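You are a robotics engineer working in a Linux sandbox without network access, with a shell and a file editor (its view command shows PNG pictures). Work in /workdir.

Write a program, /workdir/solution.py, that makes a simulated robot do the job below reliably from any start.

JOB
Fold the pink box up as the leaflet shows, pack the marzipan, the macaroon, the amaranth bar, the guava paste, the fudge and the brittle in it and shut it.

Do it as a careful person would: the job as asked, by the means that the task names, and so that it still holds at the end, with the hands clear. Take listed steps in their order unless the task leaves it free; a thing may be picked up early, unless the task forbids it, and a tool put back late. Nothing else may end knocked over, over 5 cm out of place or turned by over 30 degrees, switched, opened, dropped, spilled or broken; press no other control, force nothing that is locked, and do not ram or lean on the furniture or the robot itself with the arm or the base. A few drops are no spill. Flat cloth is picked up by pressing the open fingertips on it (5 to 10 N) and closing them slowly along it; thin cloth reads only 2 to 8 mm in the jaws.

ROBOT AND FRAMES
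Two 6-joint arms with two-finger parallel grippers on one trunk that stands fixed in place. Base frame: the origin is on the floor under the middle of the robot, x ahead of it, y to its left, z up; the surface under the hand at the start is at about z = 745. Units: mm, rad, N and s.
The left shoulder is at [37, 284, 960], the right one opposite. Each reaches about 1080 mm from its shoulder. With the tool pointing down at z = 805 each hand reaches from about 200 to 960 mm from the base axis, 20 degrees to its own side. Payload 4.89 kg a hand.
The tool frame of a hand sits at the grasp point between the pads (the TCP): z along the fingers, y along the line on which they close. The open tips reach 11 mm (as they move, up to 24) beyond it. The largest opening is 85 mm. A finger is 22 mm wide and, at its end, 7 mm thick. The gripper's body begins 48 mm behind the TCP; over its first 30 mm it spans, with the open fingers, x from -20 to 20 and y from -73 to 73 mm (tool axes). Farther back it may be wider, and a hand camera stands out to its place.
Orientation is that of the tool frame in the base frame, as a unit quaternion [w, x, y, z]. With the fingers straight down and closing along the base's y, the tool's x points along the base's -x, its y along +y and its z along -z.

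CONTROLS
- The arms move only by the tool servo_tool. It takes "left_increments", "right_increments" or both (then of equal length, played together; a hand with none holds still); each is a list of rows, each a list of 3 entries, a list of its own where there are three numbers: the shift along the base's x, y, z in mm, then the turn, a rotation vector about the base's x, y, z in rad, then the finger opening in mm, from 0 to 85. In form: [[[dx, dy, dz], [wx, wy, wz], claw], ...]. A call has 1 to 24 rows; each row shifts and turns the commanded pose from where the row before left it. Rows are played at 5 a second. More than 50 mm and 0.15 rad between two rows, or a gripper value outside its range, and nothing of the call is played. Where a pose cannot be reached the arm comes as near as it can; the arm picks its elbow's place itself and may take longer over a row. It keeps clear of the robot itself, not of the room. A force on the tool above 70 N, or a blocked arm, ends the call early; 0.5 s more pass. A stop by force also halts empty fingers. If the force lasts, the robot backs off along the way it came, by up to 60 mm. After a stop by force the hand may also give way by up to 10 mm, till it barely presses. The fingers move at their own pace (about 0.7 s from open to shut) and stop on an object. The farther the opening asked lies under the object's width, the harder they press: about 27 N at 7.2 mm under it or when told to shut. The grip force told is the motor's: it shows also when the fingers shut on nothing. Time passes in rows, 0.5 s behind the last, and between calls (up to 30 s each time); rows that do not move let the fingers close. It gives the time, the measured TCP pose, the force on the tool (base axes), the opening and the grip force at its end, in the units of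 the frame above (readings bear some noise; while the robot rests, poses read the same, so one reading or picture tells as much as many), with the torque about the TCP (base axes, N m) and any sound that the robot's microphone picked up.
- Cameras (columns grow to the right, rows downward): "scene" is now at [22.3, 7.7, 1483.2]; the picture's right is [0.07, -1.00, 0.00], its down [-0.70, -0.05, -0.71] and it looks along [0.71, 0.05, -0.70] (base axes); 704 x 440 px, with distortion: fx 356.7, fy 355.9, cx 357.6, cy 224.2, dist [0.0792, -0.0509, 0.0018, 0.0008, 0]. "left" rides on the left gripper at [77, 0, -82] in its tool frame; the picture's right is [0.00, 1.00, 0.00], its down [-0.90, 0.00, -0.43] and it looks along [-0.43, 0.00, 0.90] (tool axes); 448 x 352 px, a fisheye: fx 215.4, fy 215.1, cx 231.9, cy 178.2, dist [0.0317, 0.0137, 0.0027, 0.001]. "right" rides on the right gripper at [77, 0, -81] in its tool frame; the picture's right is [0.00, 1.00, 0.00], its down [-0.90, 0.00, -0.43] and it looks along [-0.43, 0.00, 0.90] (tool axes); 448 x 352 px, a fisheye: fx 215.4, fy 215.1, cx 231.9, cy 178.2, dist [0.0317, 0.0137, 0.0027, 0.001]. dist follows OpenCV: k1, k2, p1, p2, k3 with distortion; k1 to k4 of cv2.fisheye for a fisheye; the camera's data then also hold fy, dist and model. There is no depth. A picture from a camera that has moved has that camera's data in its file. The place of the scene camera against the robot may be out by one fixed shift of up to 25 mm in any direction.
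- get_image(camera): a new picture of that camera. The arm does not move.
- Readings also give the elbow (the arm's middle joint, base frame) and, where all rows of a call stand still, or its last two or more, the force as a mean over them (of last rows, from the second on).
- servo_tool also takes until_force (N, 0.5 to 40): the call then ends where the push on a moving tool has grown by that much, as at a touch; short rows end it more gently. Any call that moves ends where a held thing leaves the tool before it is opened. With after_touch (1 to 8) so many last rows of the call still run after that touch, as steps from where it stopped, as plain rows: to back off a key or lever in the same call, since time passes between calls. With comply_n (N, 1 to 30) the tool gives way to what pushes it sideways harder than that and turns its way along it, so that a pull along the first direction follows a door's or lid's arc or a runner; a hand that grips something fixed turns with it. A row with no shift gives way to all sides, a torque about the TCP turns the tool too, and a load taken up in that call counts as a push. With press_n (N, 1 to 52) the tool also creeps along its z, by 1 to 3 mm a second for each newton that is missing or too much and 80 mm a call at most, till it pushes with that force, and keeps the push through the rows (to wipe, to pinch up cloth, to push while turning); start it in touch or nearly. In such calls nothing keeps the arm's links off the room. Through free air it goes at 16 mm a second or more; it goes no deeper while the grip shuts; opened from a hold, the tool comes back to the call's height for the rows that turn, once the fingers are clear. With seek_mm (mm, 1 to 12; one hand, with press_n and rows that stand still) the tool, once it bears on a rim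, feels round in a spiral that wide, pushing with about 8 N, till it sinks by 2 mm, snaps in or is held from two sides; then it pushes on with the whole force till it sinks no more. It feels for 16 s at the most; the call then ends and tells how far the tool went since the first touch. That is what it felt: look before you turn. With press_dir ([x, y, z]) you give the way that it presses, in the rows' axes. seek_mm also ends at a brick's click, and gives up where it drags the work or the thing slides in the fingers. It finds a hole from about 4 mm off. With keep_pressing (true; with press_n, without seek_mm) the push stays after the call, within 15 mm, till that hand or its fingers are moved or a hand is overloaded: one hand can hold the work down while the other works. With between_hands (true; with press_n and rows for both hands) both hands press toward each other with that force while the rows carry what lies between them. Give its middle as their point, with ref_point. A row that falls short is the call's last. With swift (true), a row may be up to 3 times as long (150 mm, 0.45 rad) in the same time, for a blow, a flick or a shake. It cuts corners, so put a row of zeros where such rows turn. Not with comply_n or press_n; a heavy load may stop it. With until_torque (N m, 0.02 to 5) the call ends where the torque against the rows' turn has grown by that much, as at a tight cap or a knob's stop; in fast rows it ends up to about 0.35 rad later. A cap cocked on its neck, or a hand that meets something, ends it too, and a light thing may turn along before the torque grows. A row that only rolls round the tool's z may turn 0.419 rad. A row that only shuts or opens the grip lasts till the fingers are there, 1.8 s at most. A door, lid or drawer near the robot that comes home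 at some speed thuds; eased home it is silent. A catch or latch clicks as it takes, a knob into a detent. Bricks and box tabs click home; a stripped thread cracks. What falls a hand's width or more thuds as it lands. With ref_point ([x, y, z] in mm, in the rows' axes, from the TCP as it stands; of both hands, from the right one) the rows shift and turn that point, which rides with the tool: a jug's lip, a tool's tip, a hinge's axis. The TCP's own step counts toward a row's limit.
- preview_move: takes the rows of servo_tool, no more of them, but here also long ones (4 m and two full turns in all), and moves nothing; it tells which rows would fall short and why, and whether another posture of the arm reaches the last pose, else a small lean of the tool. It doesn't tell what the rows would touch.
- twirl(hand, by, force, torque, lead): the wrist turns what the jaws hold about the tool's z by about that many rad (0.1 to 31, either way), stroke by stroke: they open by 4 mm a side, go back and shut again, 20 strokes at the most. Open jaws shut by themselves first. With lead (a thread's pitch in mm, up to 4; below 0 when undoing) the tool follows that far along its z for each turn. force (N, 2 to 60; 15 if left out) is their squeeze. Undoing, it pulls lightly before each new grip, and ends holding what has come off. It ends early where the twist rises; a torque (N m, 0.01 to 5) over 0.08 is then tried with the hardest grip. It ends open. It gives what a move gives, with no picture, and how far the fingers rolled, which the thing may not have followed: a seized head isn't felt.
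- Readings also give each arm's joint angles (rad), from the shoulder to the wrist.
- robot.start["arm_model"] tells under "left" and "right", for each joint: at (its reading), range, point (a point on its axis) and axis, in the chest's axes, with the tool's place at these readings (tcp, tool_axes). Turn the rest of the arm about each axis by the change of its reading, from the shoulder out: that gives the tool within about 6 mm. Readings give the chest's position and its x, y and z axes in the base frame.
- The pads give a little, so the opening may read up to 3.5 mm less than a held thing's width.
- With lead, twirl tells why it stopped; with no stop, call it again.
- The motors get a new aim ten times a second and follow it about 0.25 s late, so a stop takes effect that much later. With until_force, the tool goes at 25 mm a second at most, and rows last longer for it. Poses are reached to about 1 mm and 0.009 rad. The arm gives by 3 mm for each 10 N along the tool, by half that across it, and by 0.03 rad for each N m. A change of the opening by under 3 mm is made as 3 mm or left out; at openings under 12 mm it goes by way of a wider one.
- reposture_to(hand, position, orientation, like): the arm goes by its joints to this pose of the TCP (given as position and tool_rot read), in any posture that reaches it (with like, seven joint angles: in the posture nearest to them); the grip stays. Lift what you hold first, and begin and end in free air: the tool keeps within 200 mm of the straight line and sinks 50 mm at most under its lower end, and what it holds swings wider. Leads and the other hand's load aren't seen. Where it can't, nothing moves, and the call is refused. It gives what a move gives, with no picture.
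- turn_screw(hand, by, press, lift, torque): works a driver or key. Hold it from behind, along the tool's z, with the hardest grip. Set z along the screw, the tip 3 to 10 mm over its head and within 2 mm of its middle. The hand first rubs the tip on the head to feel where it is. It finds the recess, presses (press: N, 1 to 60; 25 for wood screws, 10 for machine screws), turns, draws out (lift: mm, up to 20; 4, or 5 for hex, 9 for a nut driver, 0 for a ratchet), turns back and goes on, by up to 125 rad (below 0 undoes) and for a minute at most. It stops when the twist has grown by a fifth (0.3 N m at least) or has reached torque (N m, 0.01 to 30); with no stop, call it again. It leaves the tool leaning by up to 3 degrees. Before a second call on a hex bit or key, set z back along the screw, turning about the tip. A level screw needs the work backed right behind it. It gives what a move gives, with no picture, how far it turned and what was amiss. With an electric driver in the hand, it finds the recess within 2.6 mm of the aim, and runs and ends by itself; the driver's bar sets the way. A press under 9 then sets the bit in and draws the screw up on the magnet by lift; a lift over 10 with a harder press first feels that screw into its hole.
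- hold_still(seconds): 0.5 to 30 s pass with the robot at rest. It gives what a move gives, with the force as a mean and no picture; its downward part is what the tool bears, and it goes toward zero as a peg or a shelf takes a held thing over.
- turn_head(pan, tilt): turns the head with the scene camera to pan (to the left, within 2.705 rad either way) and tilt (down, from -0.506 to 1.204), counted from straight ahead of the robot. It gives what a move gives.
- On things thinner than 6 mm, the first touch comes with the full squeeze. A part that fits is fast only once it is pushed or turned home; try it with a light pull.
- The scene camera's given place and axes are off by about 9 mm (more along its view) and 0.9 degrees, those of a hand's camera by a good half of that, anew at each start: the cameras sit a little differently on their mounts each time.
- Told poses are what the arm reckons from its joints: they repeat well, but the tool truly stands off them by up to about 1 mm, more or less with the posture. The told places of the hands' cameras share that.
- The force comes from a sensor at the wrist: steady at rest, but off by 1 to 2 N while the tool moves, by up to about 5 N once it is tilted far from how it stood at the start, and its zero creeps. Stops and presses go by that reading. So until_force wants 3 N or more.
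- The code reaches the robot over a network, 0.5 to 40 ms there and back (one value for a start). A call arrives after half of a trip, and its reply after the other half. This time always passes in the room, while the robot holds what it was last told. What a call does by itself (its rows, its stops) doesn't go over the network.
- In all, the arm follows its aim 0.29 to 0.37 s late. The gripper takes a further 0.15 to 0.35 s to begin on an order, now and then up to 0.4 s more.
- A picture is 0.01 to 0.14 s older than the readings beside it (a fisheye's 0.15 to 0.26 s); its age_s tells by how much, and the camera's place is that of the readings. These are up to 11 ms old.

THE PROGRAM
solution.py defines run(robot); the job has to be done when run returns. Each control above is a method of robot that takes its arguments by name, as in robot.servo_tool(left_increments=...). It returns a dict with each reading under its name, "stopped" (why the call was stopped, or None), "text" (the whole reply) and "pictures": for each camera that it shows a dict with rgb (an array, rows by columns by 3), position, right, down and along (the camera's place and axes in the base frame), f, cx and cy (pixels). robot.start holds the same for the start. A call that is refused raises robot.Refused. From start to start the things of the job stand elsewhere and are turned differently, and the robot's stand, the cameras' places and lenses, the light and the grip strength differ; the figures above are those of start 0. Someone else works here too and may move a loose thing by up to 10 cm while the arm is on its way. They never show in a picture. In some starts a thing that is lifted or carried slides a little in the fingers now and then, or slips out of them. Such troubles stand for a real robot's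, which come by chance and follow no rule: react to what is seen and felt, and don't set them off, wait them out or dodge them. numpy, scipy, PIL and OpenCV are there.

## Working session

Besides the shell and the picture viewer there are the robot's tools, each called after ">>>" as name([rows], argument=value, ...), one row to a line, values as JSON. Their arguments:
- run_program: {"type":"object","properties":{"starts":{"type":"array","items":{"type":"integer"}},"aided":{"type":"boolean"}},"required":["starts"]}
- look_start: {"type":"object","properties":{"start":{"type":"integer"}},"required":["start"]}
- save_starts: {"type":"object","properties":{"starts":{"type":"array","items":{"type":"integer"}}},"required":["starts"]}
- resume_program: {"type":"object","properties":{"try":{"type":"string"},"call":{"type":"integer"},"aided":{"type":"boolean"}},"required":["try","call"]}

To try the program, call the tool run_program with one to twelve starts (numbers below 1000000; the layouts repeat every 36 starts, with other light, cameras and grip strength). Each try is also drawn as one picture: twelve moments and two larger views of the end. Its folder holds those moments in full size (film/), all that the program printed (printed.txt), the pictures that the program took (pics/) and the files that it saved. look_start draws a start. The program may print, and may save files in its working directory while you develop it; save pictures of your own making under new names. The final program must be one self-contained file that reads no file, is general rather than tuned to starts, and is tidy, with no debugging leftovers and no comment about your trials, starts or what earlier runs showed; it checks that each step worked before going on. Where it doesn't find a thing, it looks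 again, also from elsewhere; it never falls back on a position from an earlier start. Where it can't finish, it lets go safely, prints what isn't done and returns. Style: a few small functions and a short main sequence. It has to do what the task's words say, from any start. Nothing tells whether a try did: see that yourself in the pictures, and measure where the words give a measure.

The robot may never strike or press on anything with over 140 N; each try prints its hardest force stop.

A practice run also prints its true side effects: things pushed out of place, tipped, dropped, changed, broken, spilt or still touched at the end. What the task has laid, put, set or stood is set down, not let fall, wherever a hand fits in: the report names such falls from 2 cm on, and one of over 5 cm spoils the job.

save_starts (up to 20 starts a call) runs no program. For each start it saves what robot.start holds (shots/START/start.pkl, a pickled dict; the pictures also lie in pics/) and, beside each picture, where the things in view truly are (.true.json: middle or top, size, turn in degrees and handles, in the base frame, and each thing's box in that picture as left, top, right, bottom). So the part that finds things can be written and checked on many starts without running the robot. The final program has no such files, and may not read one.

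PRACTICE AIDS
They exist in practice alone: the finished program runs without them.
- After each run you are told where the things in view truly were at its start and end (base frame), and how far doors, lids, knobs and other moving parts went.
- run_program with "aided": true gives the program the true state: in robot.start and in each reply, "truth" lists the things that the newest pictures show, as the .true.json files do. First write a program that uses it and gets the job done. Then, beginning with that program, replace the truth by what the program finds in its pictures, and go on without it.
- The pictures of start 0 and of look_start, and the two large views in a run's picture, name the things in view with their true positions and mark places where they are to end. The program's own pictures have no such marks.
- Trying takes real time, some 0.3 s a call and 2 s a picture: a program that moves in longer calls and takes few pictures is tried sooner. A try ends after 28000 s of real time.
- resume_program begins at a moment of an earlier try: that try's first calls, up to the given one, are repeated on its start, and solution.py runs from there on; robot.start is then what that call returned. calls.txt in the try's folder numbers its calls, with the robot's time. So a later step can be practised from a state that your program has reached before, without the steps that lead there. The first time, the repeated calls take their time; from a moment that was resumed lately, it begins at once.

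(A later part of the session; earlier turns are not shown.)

View /workdir/view/a.png

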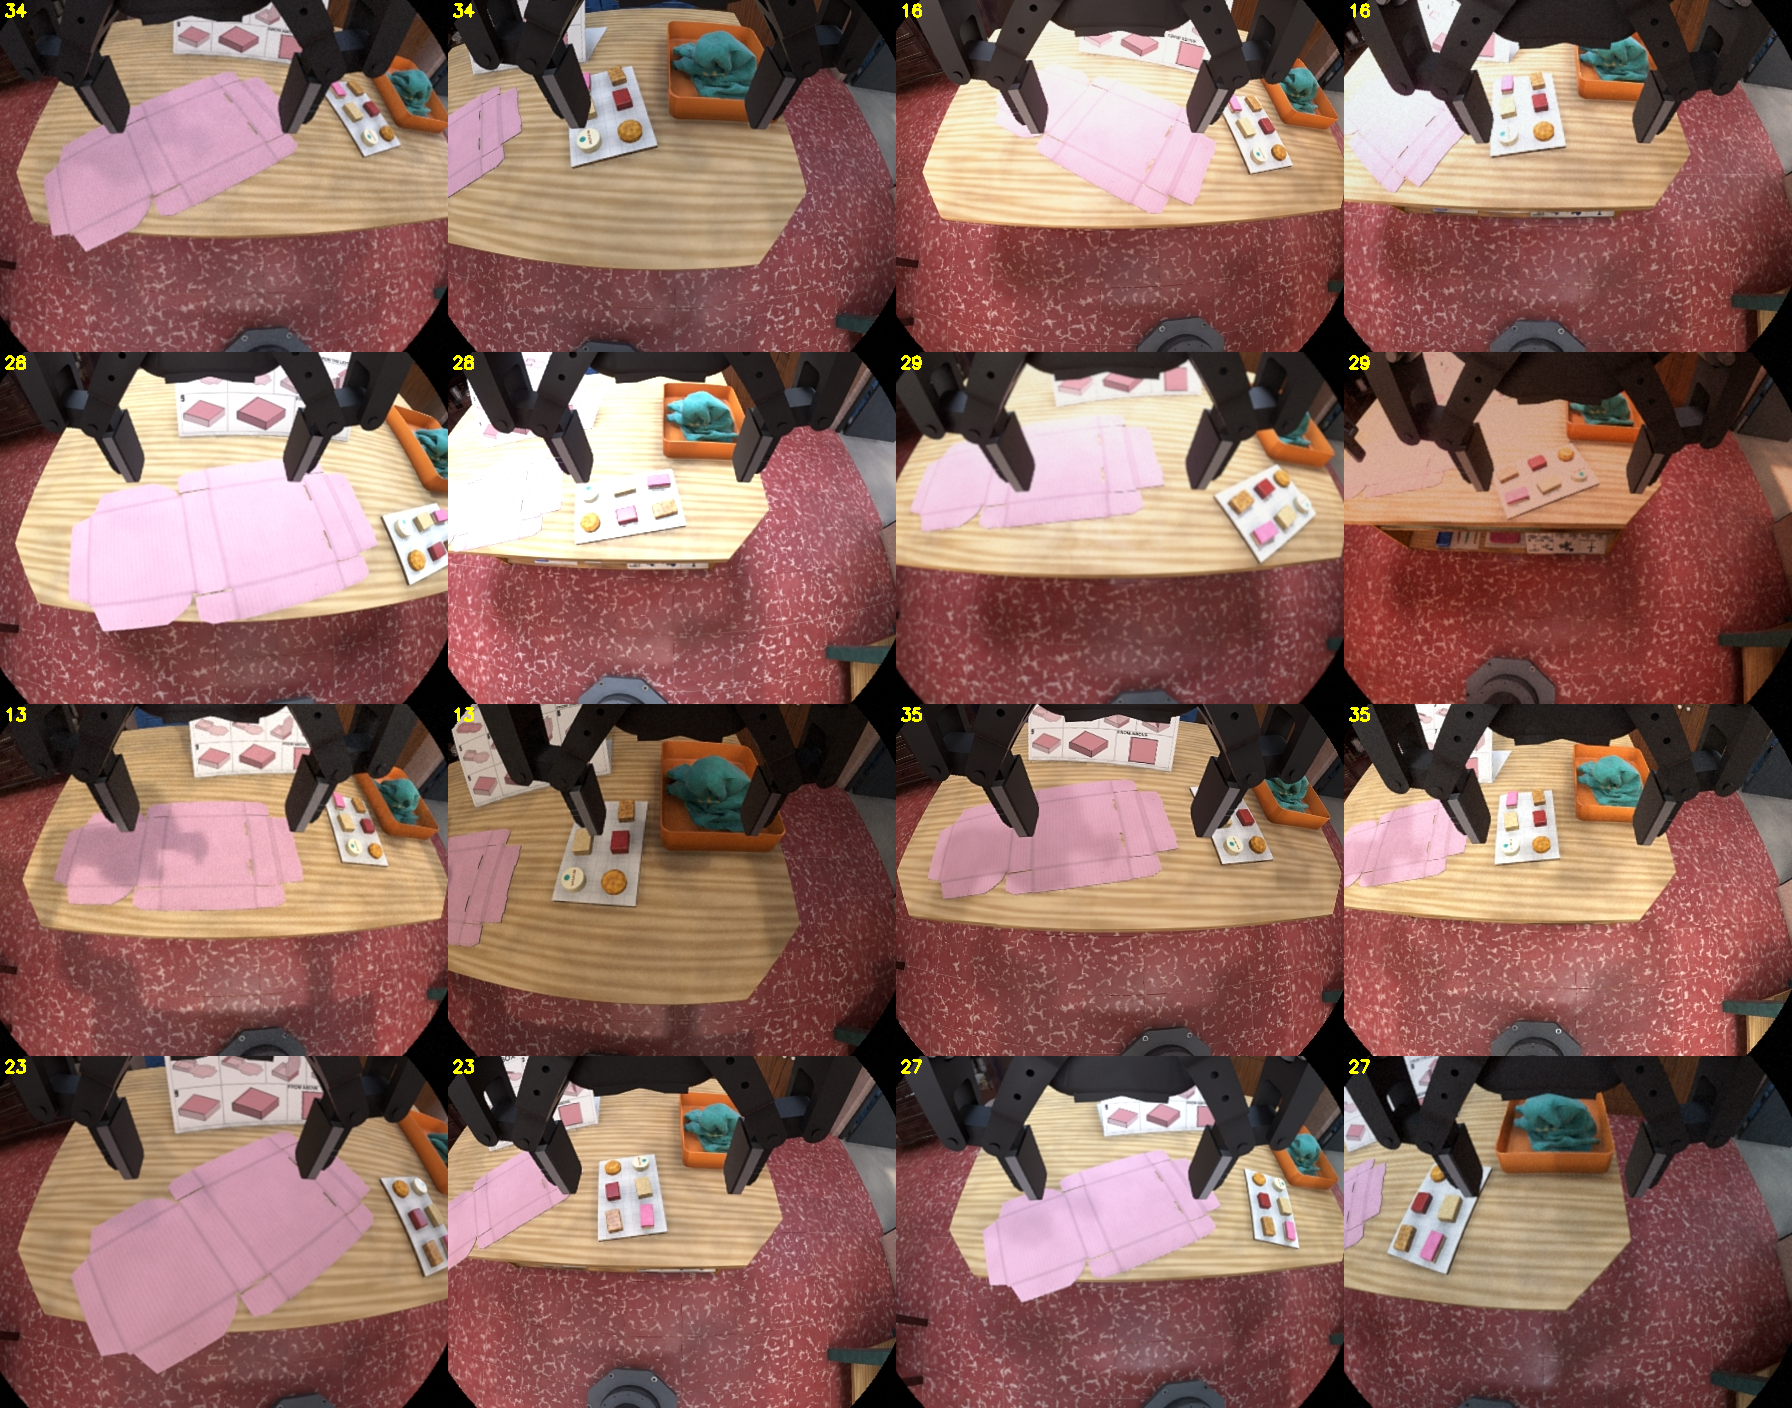

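```bash
cd /workdir; ls; echo ------; cat lib1.py
```

```text
L
edge0.py
exp.py
fake.py
geo.py
lay.py
lib0.py
lib1.py
o1.py
pics
runs
shots
solution.py
start0
steps.py
tools.py
v.py
view
------
import numpy as np, cv2, re
from scipy.spatial.transform import Rotation as Rot
def quat2R(q): return Rot.from_quat([q[1],q[2],q[3],q[0]]).as_matrix()
def R2quat(R):
    x,y,z,w=Rot.from_matrix(R).as_quat(); return [w,x,y,z]
def rx(a): return Rot.from_euler('x',a,degrees=True).as_matrix()
def ry(a): return Rot.from_euler('y',a,degrees=True).as_matrix()
def rz(a): return Rot.from_euler('z',a,degrees=True).as_matrix()
def V(*a): return np.array(a,float)
sin=lambda a:np.sin(np.radians(a)); cos=lambda a:np.cos(np.radians(a))
DOWN=np.diag([-1.,1,-1])
H=('left','right')
_log=open('log.txt','w')
def print(*a): _log.write(' '.join(map(str,a))+'\n'); _log.flush()
def tiplen(g): return np.interp(g,[0,20,40,60,73,85],[24.1,24.3,22.6,19.1,15.6,11.2])
class Bot:
    def __init__(s,robot):
        s.r=robot; s.n=0; s.last=robot.start; s.claw={h:min(85.,max(0,robot.start[h+'_finger_gap'])) for h in H}
        s.cmd={h:s.pose(h) for h in H}; s.o=V(0,0,0); s.B=np.eye(3); s.truth=robot.start.get('truth',[])
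    def pose(s,h): return np.array(s.last[h+'_position'],float),quat2R(s.last[h+'_tool_rot'])
    def sync(s,h): s.cmd[h]=s.pose(h)
    def rows(s,h,way,step,turn):
        p,R=s.cmd[h]; c=s.claw[h]; out=[]
        for w in way:
            R2=s.B@w[1] if w[1] is not None else R
            c=w[2] if len(w)>2 and w[2] is not None else c
            pt=w[3] if len(w)>3 else V(0,0,tiplen(c))
            p2=s.o+s.B@np.array(w[0],float)-R2@pt if w[0] is not None else p
            rv=Rot.from_matrix(R2@R.T).as_rotvec()
            n=max(1,int(np.ceil(max(np.linalg.norm(p2-p)/step,np.linalg.norm(rv)/turn))))
            for k in range(1,n+1): out.append((p+(p2-p)*k/n,Rot.from_rotvec(rv*k/n).as_matrix()@R,c))
            p,R=p2,R2
        return out
    def move(s,ways,step=45.,turn=0.14,**kw):
        P={h:s.rows(h,w,step,turn) for h,w in ways.items()}
        n=max(len(v) for v in P.values())
        for h in P: P[h]+=[P[h][-1]]*(n-len(P[h]))
        i=0; again=0
        while i<n:
            a={}
            for h in P:
                p,R=s.cmd[h]; rows=[]
                for p2,R2,c in P[h][i:i+24]:
                    d=p2-p; w=Rot.from_matrix(R2@R.T).as_rotvec(); d*=min(1,49.9/(np.linalg.norm(d)+1e-9)); w*=min(1,0.149/(np.linalg.norm(w)+1e-9))
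                    rows.append([d.tolist(),w.tolist(),float(c)]); p,R=p+d,Rot.from_rotvec(w).as_matrix()@R
                a[h+'_increments']=rows; s.cmd[h]=(p,R); s.claw[h]=c
            s.last=s.r.servo_tool(**a,**kw); s.truth=s.last.get('truth',[]); why=s.last['stopped']
            extra=[l for l in s.last['text'].split('\n') if not l.startswith(('t:','left','right','chest','head','stopped'))]
            if extra: print('   NOTE',extra)
            if why:
                if 'as was asked' not in why: print('STOPPED',why[:70])
                for h in P: s.sync(h)
                if 'held thing' in why and again<4: again+=1; i+=int(re.search(r'row (\d+)',why).group(1))-1; continue
                break
            i+=24
            for h in P:
                p,R=s.pose(h); e=np.linalg.norm(p-s.cmd[h][0]); ea=Rot.from_matrix(R@s.cmd[h][1].T).magnitude()
                if i>=n and np.linalg.norm(s.last[h+'_force'])<2.5 and (e>1.6 or ea>0.02):
                    print('   resync',h,(s.B.T@(p-s.cmd[h][0])).round(1),round(ea,3)); s.sync(h)
        return s.last
    def go(s,h,*way,**kw): return s.move({h:way},**kw)
    def still(s,t=0.5): s.last=s.r.hold_still(seconds=t); s.truth=s.last.get('truth',[])
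    def pic(s,c):
        r=s.r.get_image(camera=c); s.truth=r.get('truth',[]); return r['pictures'][c]
    def tip(s,h):
        p,R=s.pose(h); return s.B.T@(p+R[:,2]*tiplen(s.last[h+'_finger_gap'])-s.o)
    def F(s,h): return s.B.T@np.array(s.last[h+'_force'])
    def frame(s):
        b=[t for t in s.truth if t['name']=='pink box'][0]
        s.o=V(b['centre'][0],b['centre'][1],745.); s.B=rz(b['yaw'])
    def show(s,tag='',h=None):
        r=s.last; o=f"{tag}"
        for k in H:
            if h in (None,k): o+=f" |{k[0]} {np.round(s.tip(k),1).tolist()} F{np.round(s.F(k),1).tolist()} g{r[k+'_finger_gap']:.0f}".replace(', ',' ')
        print(f"[{r['t']}]",o,angles(s.truth))
def angles(T):
    o=''
    for t in T:
        if t['name']=='pink box': o+=f"box {t['centre'][0]:.0f} {t['centre'][1]:.0f} y{t['yaw']:.0f} "+(f"z{t['centre'][2]} t{t['tilt']} " if t['tilt'] else '')
    for t in sorted(T,key=lambda t:t['name']):
        if 'now' in t and abs(t['now'])>0.5: o+=f"{''.join(w[0] for w in t['name'].split()[2:]) if t['name']!='pink box lid' else 'lid'}={t['now']:.0f} "
    return o
def hold(b,h,p,R,g=0,n=12):
    p=np.array(p,float)
    b.go(h,(p+[0,0,6],R,g),(p-[0,0,n/3.2],R,g),step=20)
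    b.go(h,*[(None,None)]*3,press_n=n,press_dir=[0,0,-1],keep_pressing=True)
def rel(b,h,d,g=None,**kw):
    p,R=b.cmd[h]; return b.go(h,(b.B.T@(p-b.o)+np.array(d,float),None,g,V(0,0,0)),**kw)
def unhold(b,h,up=80): rel(b,h,[0,0,up]); b.sync(h)
import os,re
VAR=int((re.findall(r'start(\d+)',os.getcwd()) or [0])[-1])//36
print(os.getcwd(),VAR)
def at(b,h,E):
    p,R=b.pose(h); return b.B.T@(p+R@E-b.o)
```

```bash
cd /workdir; cat steps.py; echo ------; cat exp.py; echo -----; cat fake.py
```

```text
W=[(None,None)]*2
UP=V(0,0,1); EX=V(1,0,0); EY=V(0,1,0)
def pad(g,s): return V(0,s*g/2,tiplen(g))
def pressing(b,h,way,n,d,step=2.0,**kw):
    return b.go(h,*way,step=step,press_n=n,press_dir=(b.B@np.array(d,float)).tolist(),**kw)
def lift_edge(b,h,hinge,d,r,R,g,E,n,top,spiral=1.0,rise=6.):
    """returns hinge corrected by touch"""
    p=hinge-d*(r+7)-UP*0.7
    b.go(h,(p+UP*60,R,g,E),(p+UP*6,R,g,E),(p,R,g,E),*W,(p+d*5,R,g,E),(p+d*9,R,g,E))
    pressing(b,h,[(None,None)]*6,n,d); b.show('edge '+str(at(b,h,E).round(1)),h)
    e=at(b,h,E); f=-b.F(h)@d
    hinge=hinge+d*((e-hinge)@d+r-0.12*f)
    p0=p+d*9
    angs=np.linspace(0,top,int(np.radians(top)*r/rise)+1)[1:]
    b.go(h,*[(p0+d*(r-(r-spiral*a/top)*cos(a))+UP*(r-spiral*a/top)*sin(a),R,g,E) for a in angs],step=10); b.show('lifted '+str(at(b,h,E).round(1)),h)
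    rel(b,h,-d*22+UP*3); b.sync(h)
    return hinge
def side(b,s,Y=30,over=146,wait=20,n=16,rep=0):
    R=ry(5*s)@rz(-90)@DOWN; g=60; E=pad(g,s); d=-s*EX; hinge=V(s*91.5,Y,0)
    hinge=lift_edge(b,'left',hinge,d,47.8,R,g,E,n,48); print(hinge); b.show('released','left')
    way=[(hinge-d*(47.8*cos(a)+1.5*sin(a)-2.5)+UP*max(2,47.8*sin(a)-11),R,g,E) for a in np.arange(14,83,9.)]
    def P(a):
        g=np.interp(a,[88,120],[60,30]); return (hinge-d*(39*cos(a)+1.5*sin(a))+UP*(1.5+39*sin(a)-1.5*cos(a)),R,g,pad(g,s))
    b.go('left',(hinge-d*57+UP*25,R,g,E),(hinge-d*55+UP*2,R,g,E),*way,*[P(a) for a in np.linspace(88,over,8)],*W); b.show('over','left')
    for k in range(rep): b.go('left',P(over-15),P(over-30),P(over-45),P(over-30),P(over-15),P(over),*W)
    if wait: b.still(wait); b.show('held','left')
    b.go('left',*[P(a) for a in np.linspace(over,80,5)[1:]],(hinge-d*22+UP*40,R),(hinge-d*22+UP*75,R)); b.show('free','left')
def ear(b,h,sx,sy,R,gap=17,r=40,z=24):
    k=1 if (R[:,1]@EX)*sx<0 else -1      # the finger nearer the middle
    c=V(sx*93.5,sy*93.2,z); g=55
    def P(a):
        e=sy*cos(a)*EY-sx*sin(a)*EX; m=sx*cos(a)*EX+sy*sin(a)*EY
        off=1.5+11*abs(m@R[:,0])+3.5*abs(m@R[:,1])
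        return (c+e*r+m*off,R,g,V(0,k*(g/2+3.5),tiplen(g)))
    p=P(-25)
    def Q(g): return (V(sx*91.5,sy*(93.2-26),z),R,g,pad(g,-k))
    b.go(h,(p[0]+UP*50,*p[1:]),p,*[P(a) for a in np.linspace(-10,125,10)],Q(40),Q(30),Q(22),Q(gap),*W); b.show('ear over',h)
    q=Q(gap+8); b.go(h,q,q,(q[0]+UP*50,*q[1:])); b.show('ear free',h)
def chain(f1,f2,f3,r,off=1.5):
    """point on the inner wall's outer face, and its outward normal"""
    d=lambda a:V(0,-cos(a),sin(a)); n=lambda a:V(0,-sin(a),-cos(a))
    return V(0,-96.6,1.5)+d(f1)*50.2+d(f1+f2)*6.6+d(f1+f2+f3)*r+n(f1+f2+f3)*off
def push_down(b,h,n):
    rel(b,h,[0,0,-n/3.0],step=4)
    b.go(h,*[(None,None)]*3,press_n=n,press_dir=[0,0,-1],keep_pressing=True)
RS=rx(-15)@rz(-90)@DOWN
def grip_side(b):
    p=V(-91.5,35,16)
    b.go('left',(p+UP*60,RS,40),(p,RS,40)); b.go('left',(p,RS,0)); b.show('side grip','left')
    push_down(b,'left',18); b.show('side hold','left')
def front_up(b):
    h='right'; g=60; E=pad(g,-1); R=rx(33)@DOWN; c=V(0,-96.6,0)
    b.go(h,(c-EY*116+UP*70,R,g,E),(c-EY*116+UP*40,R,g,E))
    rel(b,'left',[0,0,40],step=15); b.show('box lifted')
    b.go(h,(c-EY*116+UP*3,R,g,E),*W,(c-EY*92+UP*3,R,g,E),(c-EY*92+UP*6,R,g,E)); b.show('under',h)
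    rel(b,'left',[0,0,-34],step=15); push_down(b,'left',18); b.show('box down')
    def P(a): return (c+np.interp(a,[0,50,100],[92,86,80])*(UP*sin(a)-EY*cos(a)),rx(np.interp(a,[30,90],[33,10]))@DOWN,g,E)
    b.go(h,*[P(a) for a in range(10,91,8)]); b.show('front up',h)
    b.go(h,*[P(a) for a in (75,60,45)],(c-EY*100+UP*60,DOWN,g,E),(c-EY*110+UP*70,DOWN,g,E),(c-EY*110+UP*110,DOWN,g,E)); b.show('front rest',h)
    return c
def front_roll(b,c):
    h='right'; R=DOWN; top=c+UP*51.7
    def P(t):
        off=1.5+max(4*cos(t),12*cos(t)-15*sin(t))
        return (top+EY*(38*sin(t)-off*cos(t))+UP*(38*cos(t)+off*sin(t)),R,0)
    b.go(h,(c-EY*112+UP*110,R,0),(c-EY*112+UP*50,R,0),*[(c+85*(UP*sin(a)-EY*cos(a))-EY*13,R,0) for a in np.arange(40,91,10.)],*[P(t) for t in range(15,91,15)],*W); b.show('rolled',h)
    for z in (36,20): b.go(h,(c+EY*38+UP*z,R,0),*W,step=6); b.show('pushed',h)
    b.still(2); b.go(h,(c+EY*38+UP*55,R,0),(c+EY*20+UP*125,R,0),step=20); b.show('let go',h)
    def A(y,z,tilt,g): return (c+EY*y+UP*z,rx(tilt)@DOWN,g,pad(g,-1))
    b.go(h,A(-85,110,30,85),A(-85,85,30,85)); b.pic(h); b.show('rest',h)
    b.go(h,A(-56,26,30,85),A(-25,26,30,85),A(-10,32,30,85),A(-1,36,30,85),A(-1,36,60,85),A(-1,36,60,70),*W); b.show('wall up',h)
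    def Q(t):
        B=V(6.6,0)*min(1,t/90)+38*V(sin(t),cos(t))+1.5*V(-cos(t),sin(t))+V(1,51.7); z=np.interp(t,[40,90],[36,14]); B[1]-=z
        return A(-1,z,np.degrees(np.arctan2(B[1],B[0])),np.hypot(*B))
    b.go(h,*[Q(t) for t in (40,55,70,80,90)],*W); b.show('fold 90',h)
def front_lock(b,c):
    h='right'; R=DOWN
    def A(y,z,tilt,g): return (c+EY*y+UP*z,rx(tilt)@DOWN,g,pad(g,-1))
    def Q(t):
        B=V(6.6,0)*min(1,t/90)+38*V(sin(t),cos(t))+1.5*V(-cos(t),sin(t))+V(1,51.7); z=np.interp(t,[40,90],[36,14]); B[1]-=z
        return A(-1,z,np.degrees(np.arctan2(B[1],B[0])),np.hypot(*B))
    b.go(h,*[Q(t) for t in (100,110,120,130,140,148)],*W); b.show('fold 148',h)
    b.go(h,A(-1.5,18,4,26),A(-1.5,21,0,22),A(-1.5,24,0,18),A(-1.5,26,0,14),*W,*W); b.show('gap 14',h)
    b.go(h,A(-1.5,26,0,10.5),*W,*W); b.show('gap 10.5',h)
    b.go(h,A(-1.5,18,0,10.5),*W,step=2); b.show('drag',h)
    b.go(h,(c+UP*18+EY*3.3,R,0),*W,*W); b.show('clamped',h)
def press_top(b):
    h='left'; R=ry(-35)@DOWN; p=V(-72,-92.5,56); E=V(-11,0,24)
    b.go(h,(None,None,40),*W,*W); unhold(b,h,70)
    b.go(h,(V(-130,-20,110),R,0,E),(p+V(-25,0,35),R,0,E),(p+UP*8,R,0,E),(p,R,0,E),*W)
    for z in (4,8,12,16): b.go(h,(p-UP*z,R,0,E),*W,step=2); b.show('top',h)
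    b.go(h,(p+UP*8,R,0,E),(p+V(-60,0,60),R,0,E)); b.show('top free',h)
BACK=V(0,96.6,1.5)
def lidframe(lam):
    bw=min(lam,90)
    return BACK+50.1*V(0,cos(bw),sin(bw)),V(0,cos(lam),sin(lam)),V(0,-sin(lam),cos(lam))
def lid_up(b):
    h="left"; R=ry(-52)@rz(-90)@DOWN; c=V(-100,96.6,0)
    b.go(h,(V(-150,200,90),R,0),(V(-150,200,14),R,0))
    foot=V(0,-98,0); p,Rr=b.cmd['right']; E=Rr.T@(b.o+b.B@foot-p); R0=b.B.T@Rr
    b.go('right',(foot+UP*3,rx(14)@R0,0,E),turn=0.05); b.show('pitched')
    b.go(h,(c+EY*103+UP*14,R,0))
    b.go('right',(foot,R0,0,E),turn=0.05); b.show('down')
    def P(a): return (c+103*(UP*sin(a)+EY*cos(a))+np.interp(a,[0,90],[-8,0])*EX,R,0)
    b.go(h,*[P(a) for a in (14,21,28,35)],*W); b.show('broken'); push_down(b,'right',18)
    b.go(h,*[P(a) for a in range(42,92,7)],*W); b.show('lid up',h); b.still(3)
    b.go(h,*[P(a) for a in range(84,25,-9)],(V(-170,190,50),R,0),(V(-200,230,140),R,0)); b.pic('left'); b.show('lid rest',h)
def fold_frame(part,lam,rho,tau):
    """tool orientation, hinge point, outward, inner normal"""
    H_,u,n=lidframe(lam)
    if part: out=part*EX; axis=u; p=H_+out*87.1+u*150
    else: out=u; axis=-EX; p=H_+u*183
    t=cos(rho)*out-sin(rho)*n
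    z=-(axis*cos(tau)+t*sin(tau)); x=t*cos(tau)-axis*sin(tau)
    if not part: x=-EX
    if part>0: x=-x
    return np.c_[x,np.cross(z,x),z],p,out,n
def twist(b,part,rest,top):
    h='left'
    def P(psi,g,lam,lift=0):
        tau=np.interp(psi,[0,100],[10,32]) if part else 90
        R,p,out,n=fold_frame(part,lam,-psi,tau)
        return (p+(25 if part else 18)*(cos(psi)*out+sin(psi)*n)-(0 if not part else 5)*lidframe(lam)[1]-R[:,2]*lift,R,g,V(0,0,24))
    b.go(h,P(0,80,rest-3,125),P(0,80,rest-3)); b.go(h,P(0,80,rest),P(0,2,rest)); b.show('pinch',h)
    lam=lambda a:rest if part else rest-20*a/top
    b.go(h,*[P(a,2,lam(a)) for a in np.linspace(8,top,int(top/8))],*W); b.show('twisted',h)
    e=0.585*(top-15)
    b.go(h,*[P(a,8,lam(a+(a-top)*top/(top-e)-(a-top))+6*(top-a)/(top-e)) for a in np.linspace(top-8,e,6)],P(e,40,rest+3),P(e,40,rest+3,100 if part else 60)); b.pic(h); b.show('twist free',h)
def squeeze(b,part,top,wait=3):
    h='left'; r=30
    def P(psi,lam,more=0,lift=0,aside=0,g=None):
        rho=90-psi/2; R,p,out,n=fold_frame(part,lam,rho,np.clip(lam-15,0,30) if part else 90)
        if not part: R=rx(max(0,rho-lam+3))@R
        k=1 if R[:,1]@(sin(rho)*out+cos(rho)*n)<0 else -1
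        g=min(85,g if g is not None else 2*r*cos(psi/2)+3*sin(psi/2)+more)
        return (p-r*out-1.5*n+out*aside+(lidframe(lam)[1] if part else -R[:,2])*lift,R,g,V(11*part,k*g/2,tiplen(g)))
    if part: b.go(h,P(50,40,30,130,80),P(50,20,30,60,90),P(50,20,30,0,50),*[P(50,l,30) for l in np.linspace(20,92,10)])
    else: b.go(h,(V(0,400,290),rx(-50)@DOWN,85),P(50,42,30,140),P(50,26,30,120),P(50,26,30),*[P(50,l,30) for l in np.linspace(26,92,10)])
    b.show('caught',h)
    b.go(h,P(50,92,12),*[P(a,92) for a in np.linspace(50,top,12)],*W,*W); b.show('squeezed',h)
    b.still(wait)
    b.go(h,*[P(a,92) for a in np.linspace(top-10,90,5)],*[P(90,l,15) for l in np.linspace(85,34,7)],P(90,34,35,100,40 if part else 0),P(90,50,35,140,40 if part else 0)); b.pic('left'); b.show('squeeze free',h)
def shut(b):
    b.go('right',(None,None,40),*W,*W); unhold(b,'right',70)
    RS_=rx(50)@DOWN
    b.go('right',(V(0,-150,100),RS_,0),(V(0,-125,25),RS_,0),(V(0,-103,25),RS_,0)); b.show('stop','right')
    h='left'
    def P(lam,off=0):
        H_,u,n=lidframe(lam); R=rx(np.interp(lam,[28,90,180],[-85,-65,-15]))@DOWN
        return (H_+u*165-n*(5+off),R,0)
    b.go(h,(V(0,400,200),P(28)[1],0),(V(0,390,100),P(28)[1],0),*[P(l) for l in np.linspace(28,90,8)],*W); b.show('upright',h)
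    for part in ((100,110,120,130),(140,150),(160,165),(170,175),(180,)):
        b.go(h,*[P(l) for l in part],*W); b.pic('scene'); b.show(f'shut {part[-1]}')
    b.go(h,P(180,-7),*W); b.pic('scene'); b.show('pressed'); b.still(3)
    b.go(h,P(180,30),P(180,100),step=8); b.pic('scene'); b.show('let go'); b.still(5); b.pic('left'); b.show('later')
def lidangle(b,default):
    T={t['name']:t for t in b.truth}
    if 'pink box back wall' in T and 'pink box lid' in T: return T['pink box back wall']['now']+T['pink box lid']['now']
    return default
def carry(b,x,y,yaw):
    p,R=b.cmd['right']; E=R.T@(b.o-p); Rb=b.B.T@R
    b.go('right',(UP*12,Rb,0,E)); b.o=V(x,y,745); b.B=rz(yaw)
    b.go('right',(UP*12,Rb,0,E),(UP*6,Rb,0,E),step=20,turn=0.07); b.show('carried')
------
def run(robot):
    b=Bot(robot); b.frame()
    FAKE=hasattr(robot,'arm')
    if FAKE:
        b.move({'left':[(V(-91.5,35,16),RS,0)],'right':[([0,-75,34],rx(40)@DOWN,60)]})
    rel(b,'right',[35,0,0],step=12); front_lock(b,V(35,-96.6,0)); press_top(b)
    b.go('left',(V(-200,200,200),ry(-52)@rz(-90)@DOWN,0))
    if not FAKE: b.frame()
    carry(b,*POSE)
    if not FAKE: b.frame()
    lid_up(b)
    rest=lidangle(b,44); print('rest',rest)
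    for part,t1,t2 in ((-1,100,160),(1,100,160),(0,110,165)):
        twist(b,part,rest,t1); squeeze(b,part,t2); rest=lidangle(b,rest)
    if not FAKE: b.frame()
    shut(b); b.show('end')
POSE=(720,170,20)
-----
"""offline stand-in: kinematics only"""
import numpy as np, pickle, json, copy, sys
from scipy.spatial.transform import Rotation as Rot
def rod(a,t):
    K=np.array([[0,-a[2],a[1]],[a[2],0,-a[0]],[-a[1],a[0],0]]); return np.eye(3)+np.sin(t)*K+(1-np.cos(t))*K@K
class Arm:
    def __init__(s,m,chest):
        k=[0,1,3,4,5,6]; s.q0=np.array(m['at'])[k]; s.rng=np.array(m['range'])[k]; s.P=np.array(m['point'])[k]+chest
        s.A=np.array(m['axis'])[k]; s.A/=np.linalg.norm(s.A,axis=1)[:,None]; s.tcp=np.array(m['tcp'])+chest; s.R=Rot.from_matrix(np.array(m['tool_axes']).T).as_matrix(); s.q=s.q0.copy()
    def fk(s,q):
        R=np.eye(3); t=np.zeros(3); P=[];A=[]
        for p,a,d in zip(s.P,s.A,q-s.q0):
            P.append(R@p+t); A.append(R@a); M=rod(a,d); t=t+R@(p-M@p); R=R@M
        return R@s.tcp+t,R@s.R,np.array(P),np.array(A)
    def ik(s,p,R):
        q=s.q.copy()
        for i in range(40):
            p1,R1,P,A=s.fk(q); e=np.r_[(p-p1)/300,Rot.from_matrix(R@R1.T).as_rotvec()]
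            if np.abs(e).max()<2e-4: break
            J=np.r_[np.cross(A,p1-P).T/300,A.T]; d=np.linalg.solve(J.T@J+1e-3*np.eye(6),J.T@e); q=np.clip(q+d/max(1,np.abs(d).max()/0.3),*s.rng.T)
        dq=np.abs(q-s.q).max(); s.q=q; return np.linalg.norm(e[:3])*300,np.linalg.norm(e[3:]),dq
    def balls(s,g):
        p,R,P,A=s.fk(s.q); L=[]
        for y in (-1,1):
            L+=[(p+R@[0,y*(g/2+5),z],12) for z in (12,-5)]+[(p+R@[0,y*(g*0.42+26),-38],15),(p+R@[0,y*(50+g*0.08),-68],16)]
        L+=[(p+R@[0,0,z],r) for z,r in ((-65,25),(-100,42),(-140,45),(-180,45))]+[(p+R@[80,y,-93],22) for y in (-8,8)]+[(p+R@[-38,0,-95],22)]
        w=p-R[:,2]*242
        L+=[(w,52),((w+P[4])/2,52),(P[4],52),(P[3],55)]+[(P[3]+(P[2]-P[3])*k,48) for k in (.25,.5,.75,1)]
        return np.array([l[0] for l in L]),np.array([l[1] for l in L])
NAMES='tip pad link knuckle tip pad link knuckle palm body body2 body3 cam cam block w3 w23 w2 w1 fore fore fore elbow'.split()
class Refused(Exception): pass
class Fake:
    Refused=Refused
    def __init__(s,start=0,box=None,say=print):
        s.st=pickle.load(open(f'/workdir/shots/{start}/start.pkl','rb')); s.say=say; s.n=0; s.t=0
        s.arm={h:Arm(s.st['arm_model'][h],np.array([0,0,960.])) for h in ('left','right')}
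        s.cmd={h:s.arm[h].fk(s.arm[h].q)[:2] for h in s.arm}; s.g={h:85. for h in s.arm}
        s.truth=[t for t in json.load(open(f'/workdir/shots/{start}/pics/000_scene.true.json'))['things']]
        if box: s.truth[0]=dict(s.truth[0],centre=[box[0],box[1],746],yaw=box[2])
        s.start=s.read()
    def read(s):
        r=dict(s.st,t=round(s.t,1),stopped=None,text='',truth=s.truth)
        for h,a in s.arm.items():
            p,R=a.fk(a.q)[:2]; x,y,z,w=Rot.from_matrix(R).as_quat()
            r.update({h+'_position':p.tolist(),h+'_tool_rot':[w,x,y,z],h+'_finger_gap':s.g[h],h+'_force':[0,0,0],h+'_joint angles':np.insert(a.q,2,0).tolist()})
        return r
    def servo_tool(s,left_increments=None,right_increments=None,**kw):
        s.n+=1; rows={h:r for h,r in (('left',left_increments),('right',right_increments)) if r}; n=len(next(iter(rows.values()))); bad=[]; gap=1e9; low=1e9; mdq=0; ext=0
        assert n<=24
        for i in range(n):
            for h,r in rows.items():
                d,w,g=r[i]; assert np.linalg.norm(d)<=50.01 and np.linalg.norm(w)<=0.1501 and 0<=g<=85,(r[i])
                p,R=s.cmd[h]; s.cmd[h]=(p+d,Rot.from_rotvec(w).as_matrix()@R); s.g[h]=g
                e,a,dq=s.arm[h].ik(*s.cmd[h]); mdq=max(mdq,dq)
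                if e>1 or a>0.01: bad.append((h[0],i,round(e),round(a,2),s.arm[h].q.round(1).tolist()))
            (A,ra),(B,rb)=[s.arm[h].balls(s.g[h]) for h in s.arm]
            D=np.linalg.norm(A[:,None]-B[None],axis=2)-ra[:,None]-rb[None]
            if D.min()<gap: gap=D.min(); who=[NAMES[k] for k in np.unravel_index(D.argmin(),D.shape)]
            for h in rows:
                C,rc=s.arm[h].balls(s.g[h]); z=C[:,2]-rc-745; z[[0,1,4,5]]=999; ext=max(ext,(C[:,0]+rc).max())
                if z.min()<low: low=z.min(); lowest=NAMES[z.argmin()]
        s.t+=n*0.2+0.5
        elbow=min(s.arm[h].q[2] for h in rows)
        if bad or gap<15 or low<12 or mdq>0.45 or elbow<0.4 or ext>990: s.say(f'   FAKE call {s.n} {list(rows)} gap {gap:.0f} {who} low {low:.0f} {lowest} dq {mdq:.2f} elbow {elbow:.2f} xmax {ext:.0f}',len(bad),bad[:1],max(bad,key=lambda b:b[2]+300*b[3])[:4] if bad else '')
        return s.read()
    def hold_still(s,seconds): s.t+=seconds; return s.read()
    def get_image(s,camera): return dict(pictures=s.st['pictures'],truth=s.truth)
if __name__=='__main__':
    import os,builtins; src=open('/workdir/solution.py').read(); os.chdir('/tmp'); G={}; exec(src,G)
    G['print']=lambda *a:None
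    G['Bot'].show=lambda s,tag='',h=None:builtins.print(tag.split('[')[0],end='; ')
    f=Fake(0,[float(x) for x in sys.argv[1:4]] or None,lambda *a:builtins.print('\n',*a)); G['run'](f); builtins.print('\ntime',f.t)
```

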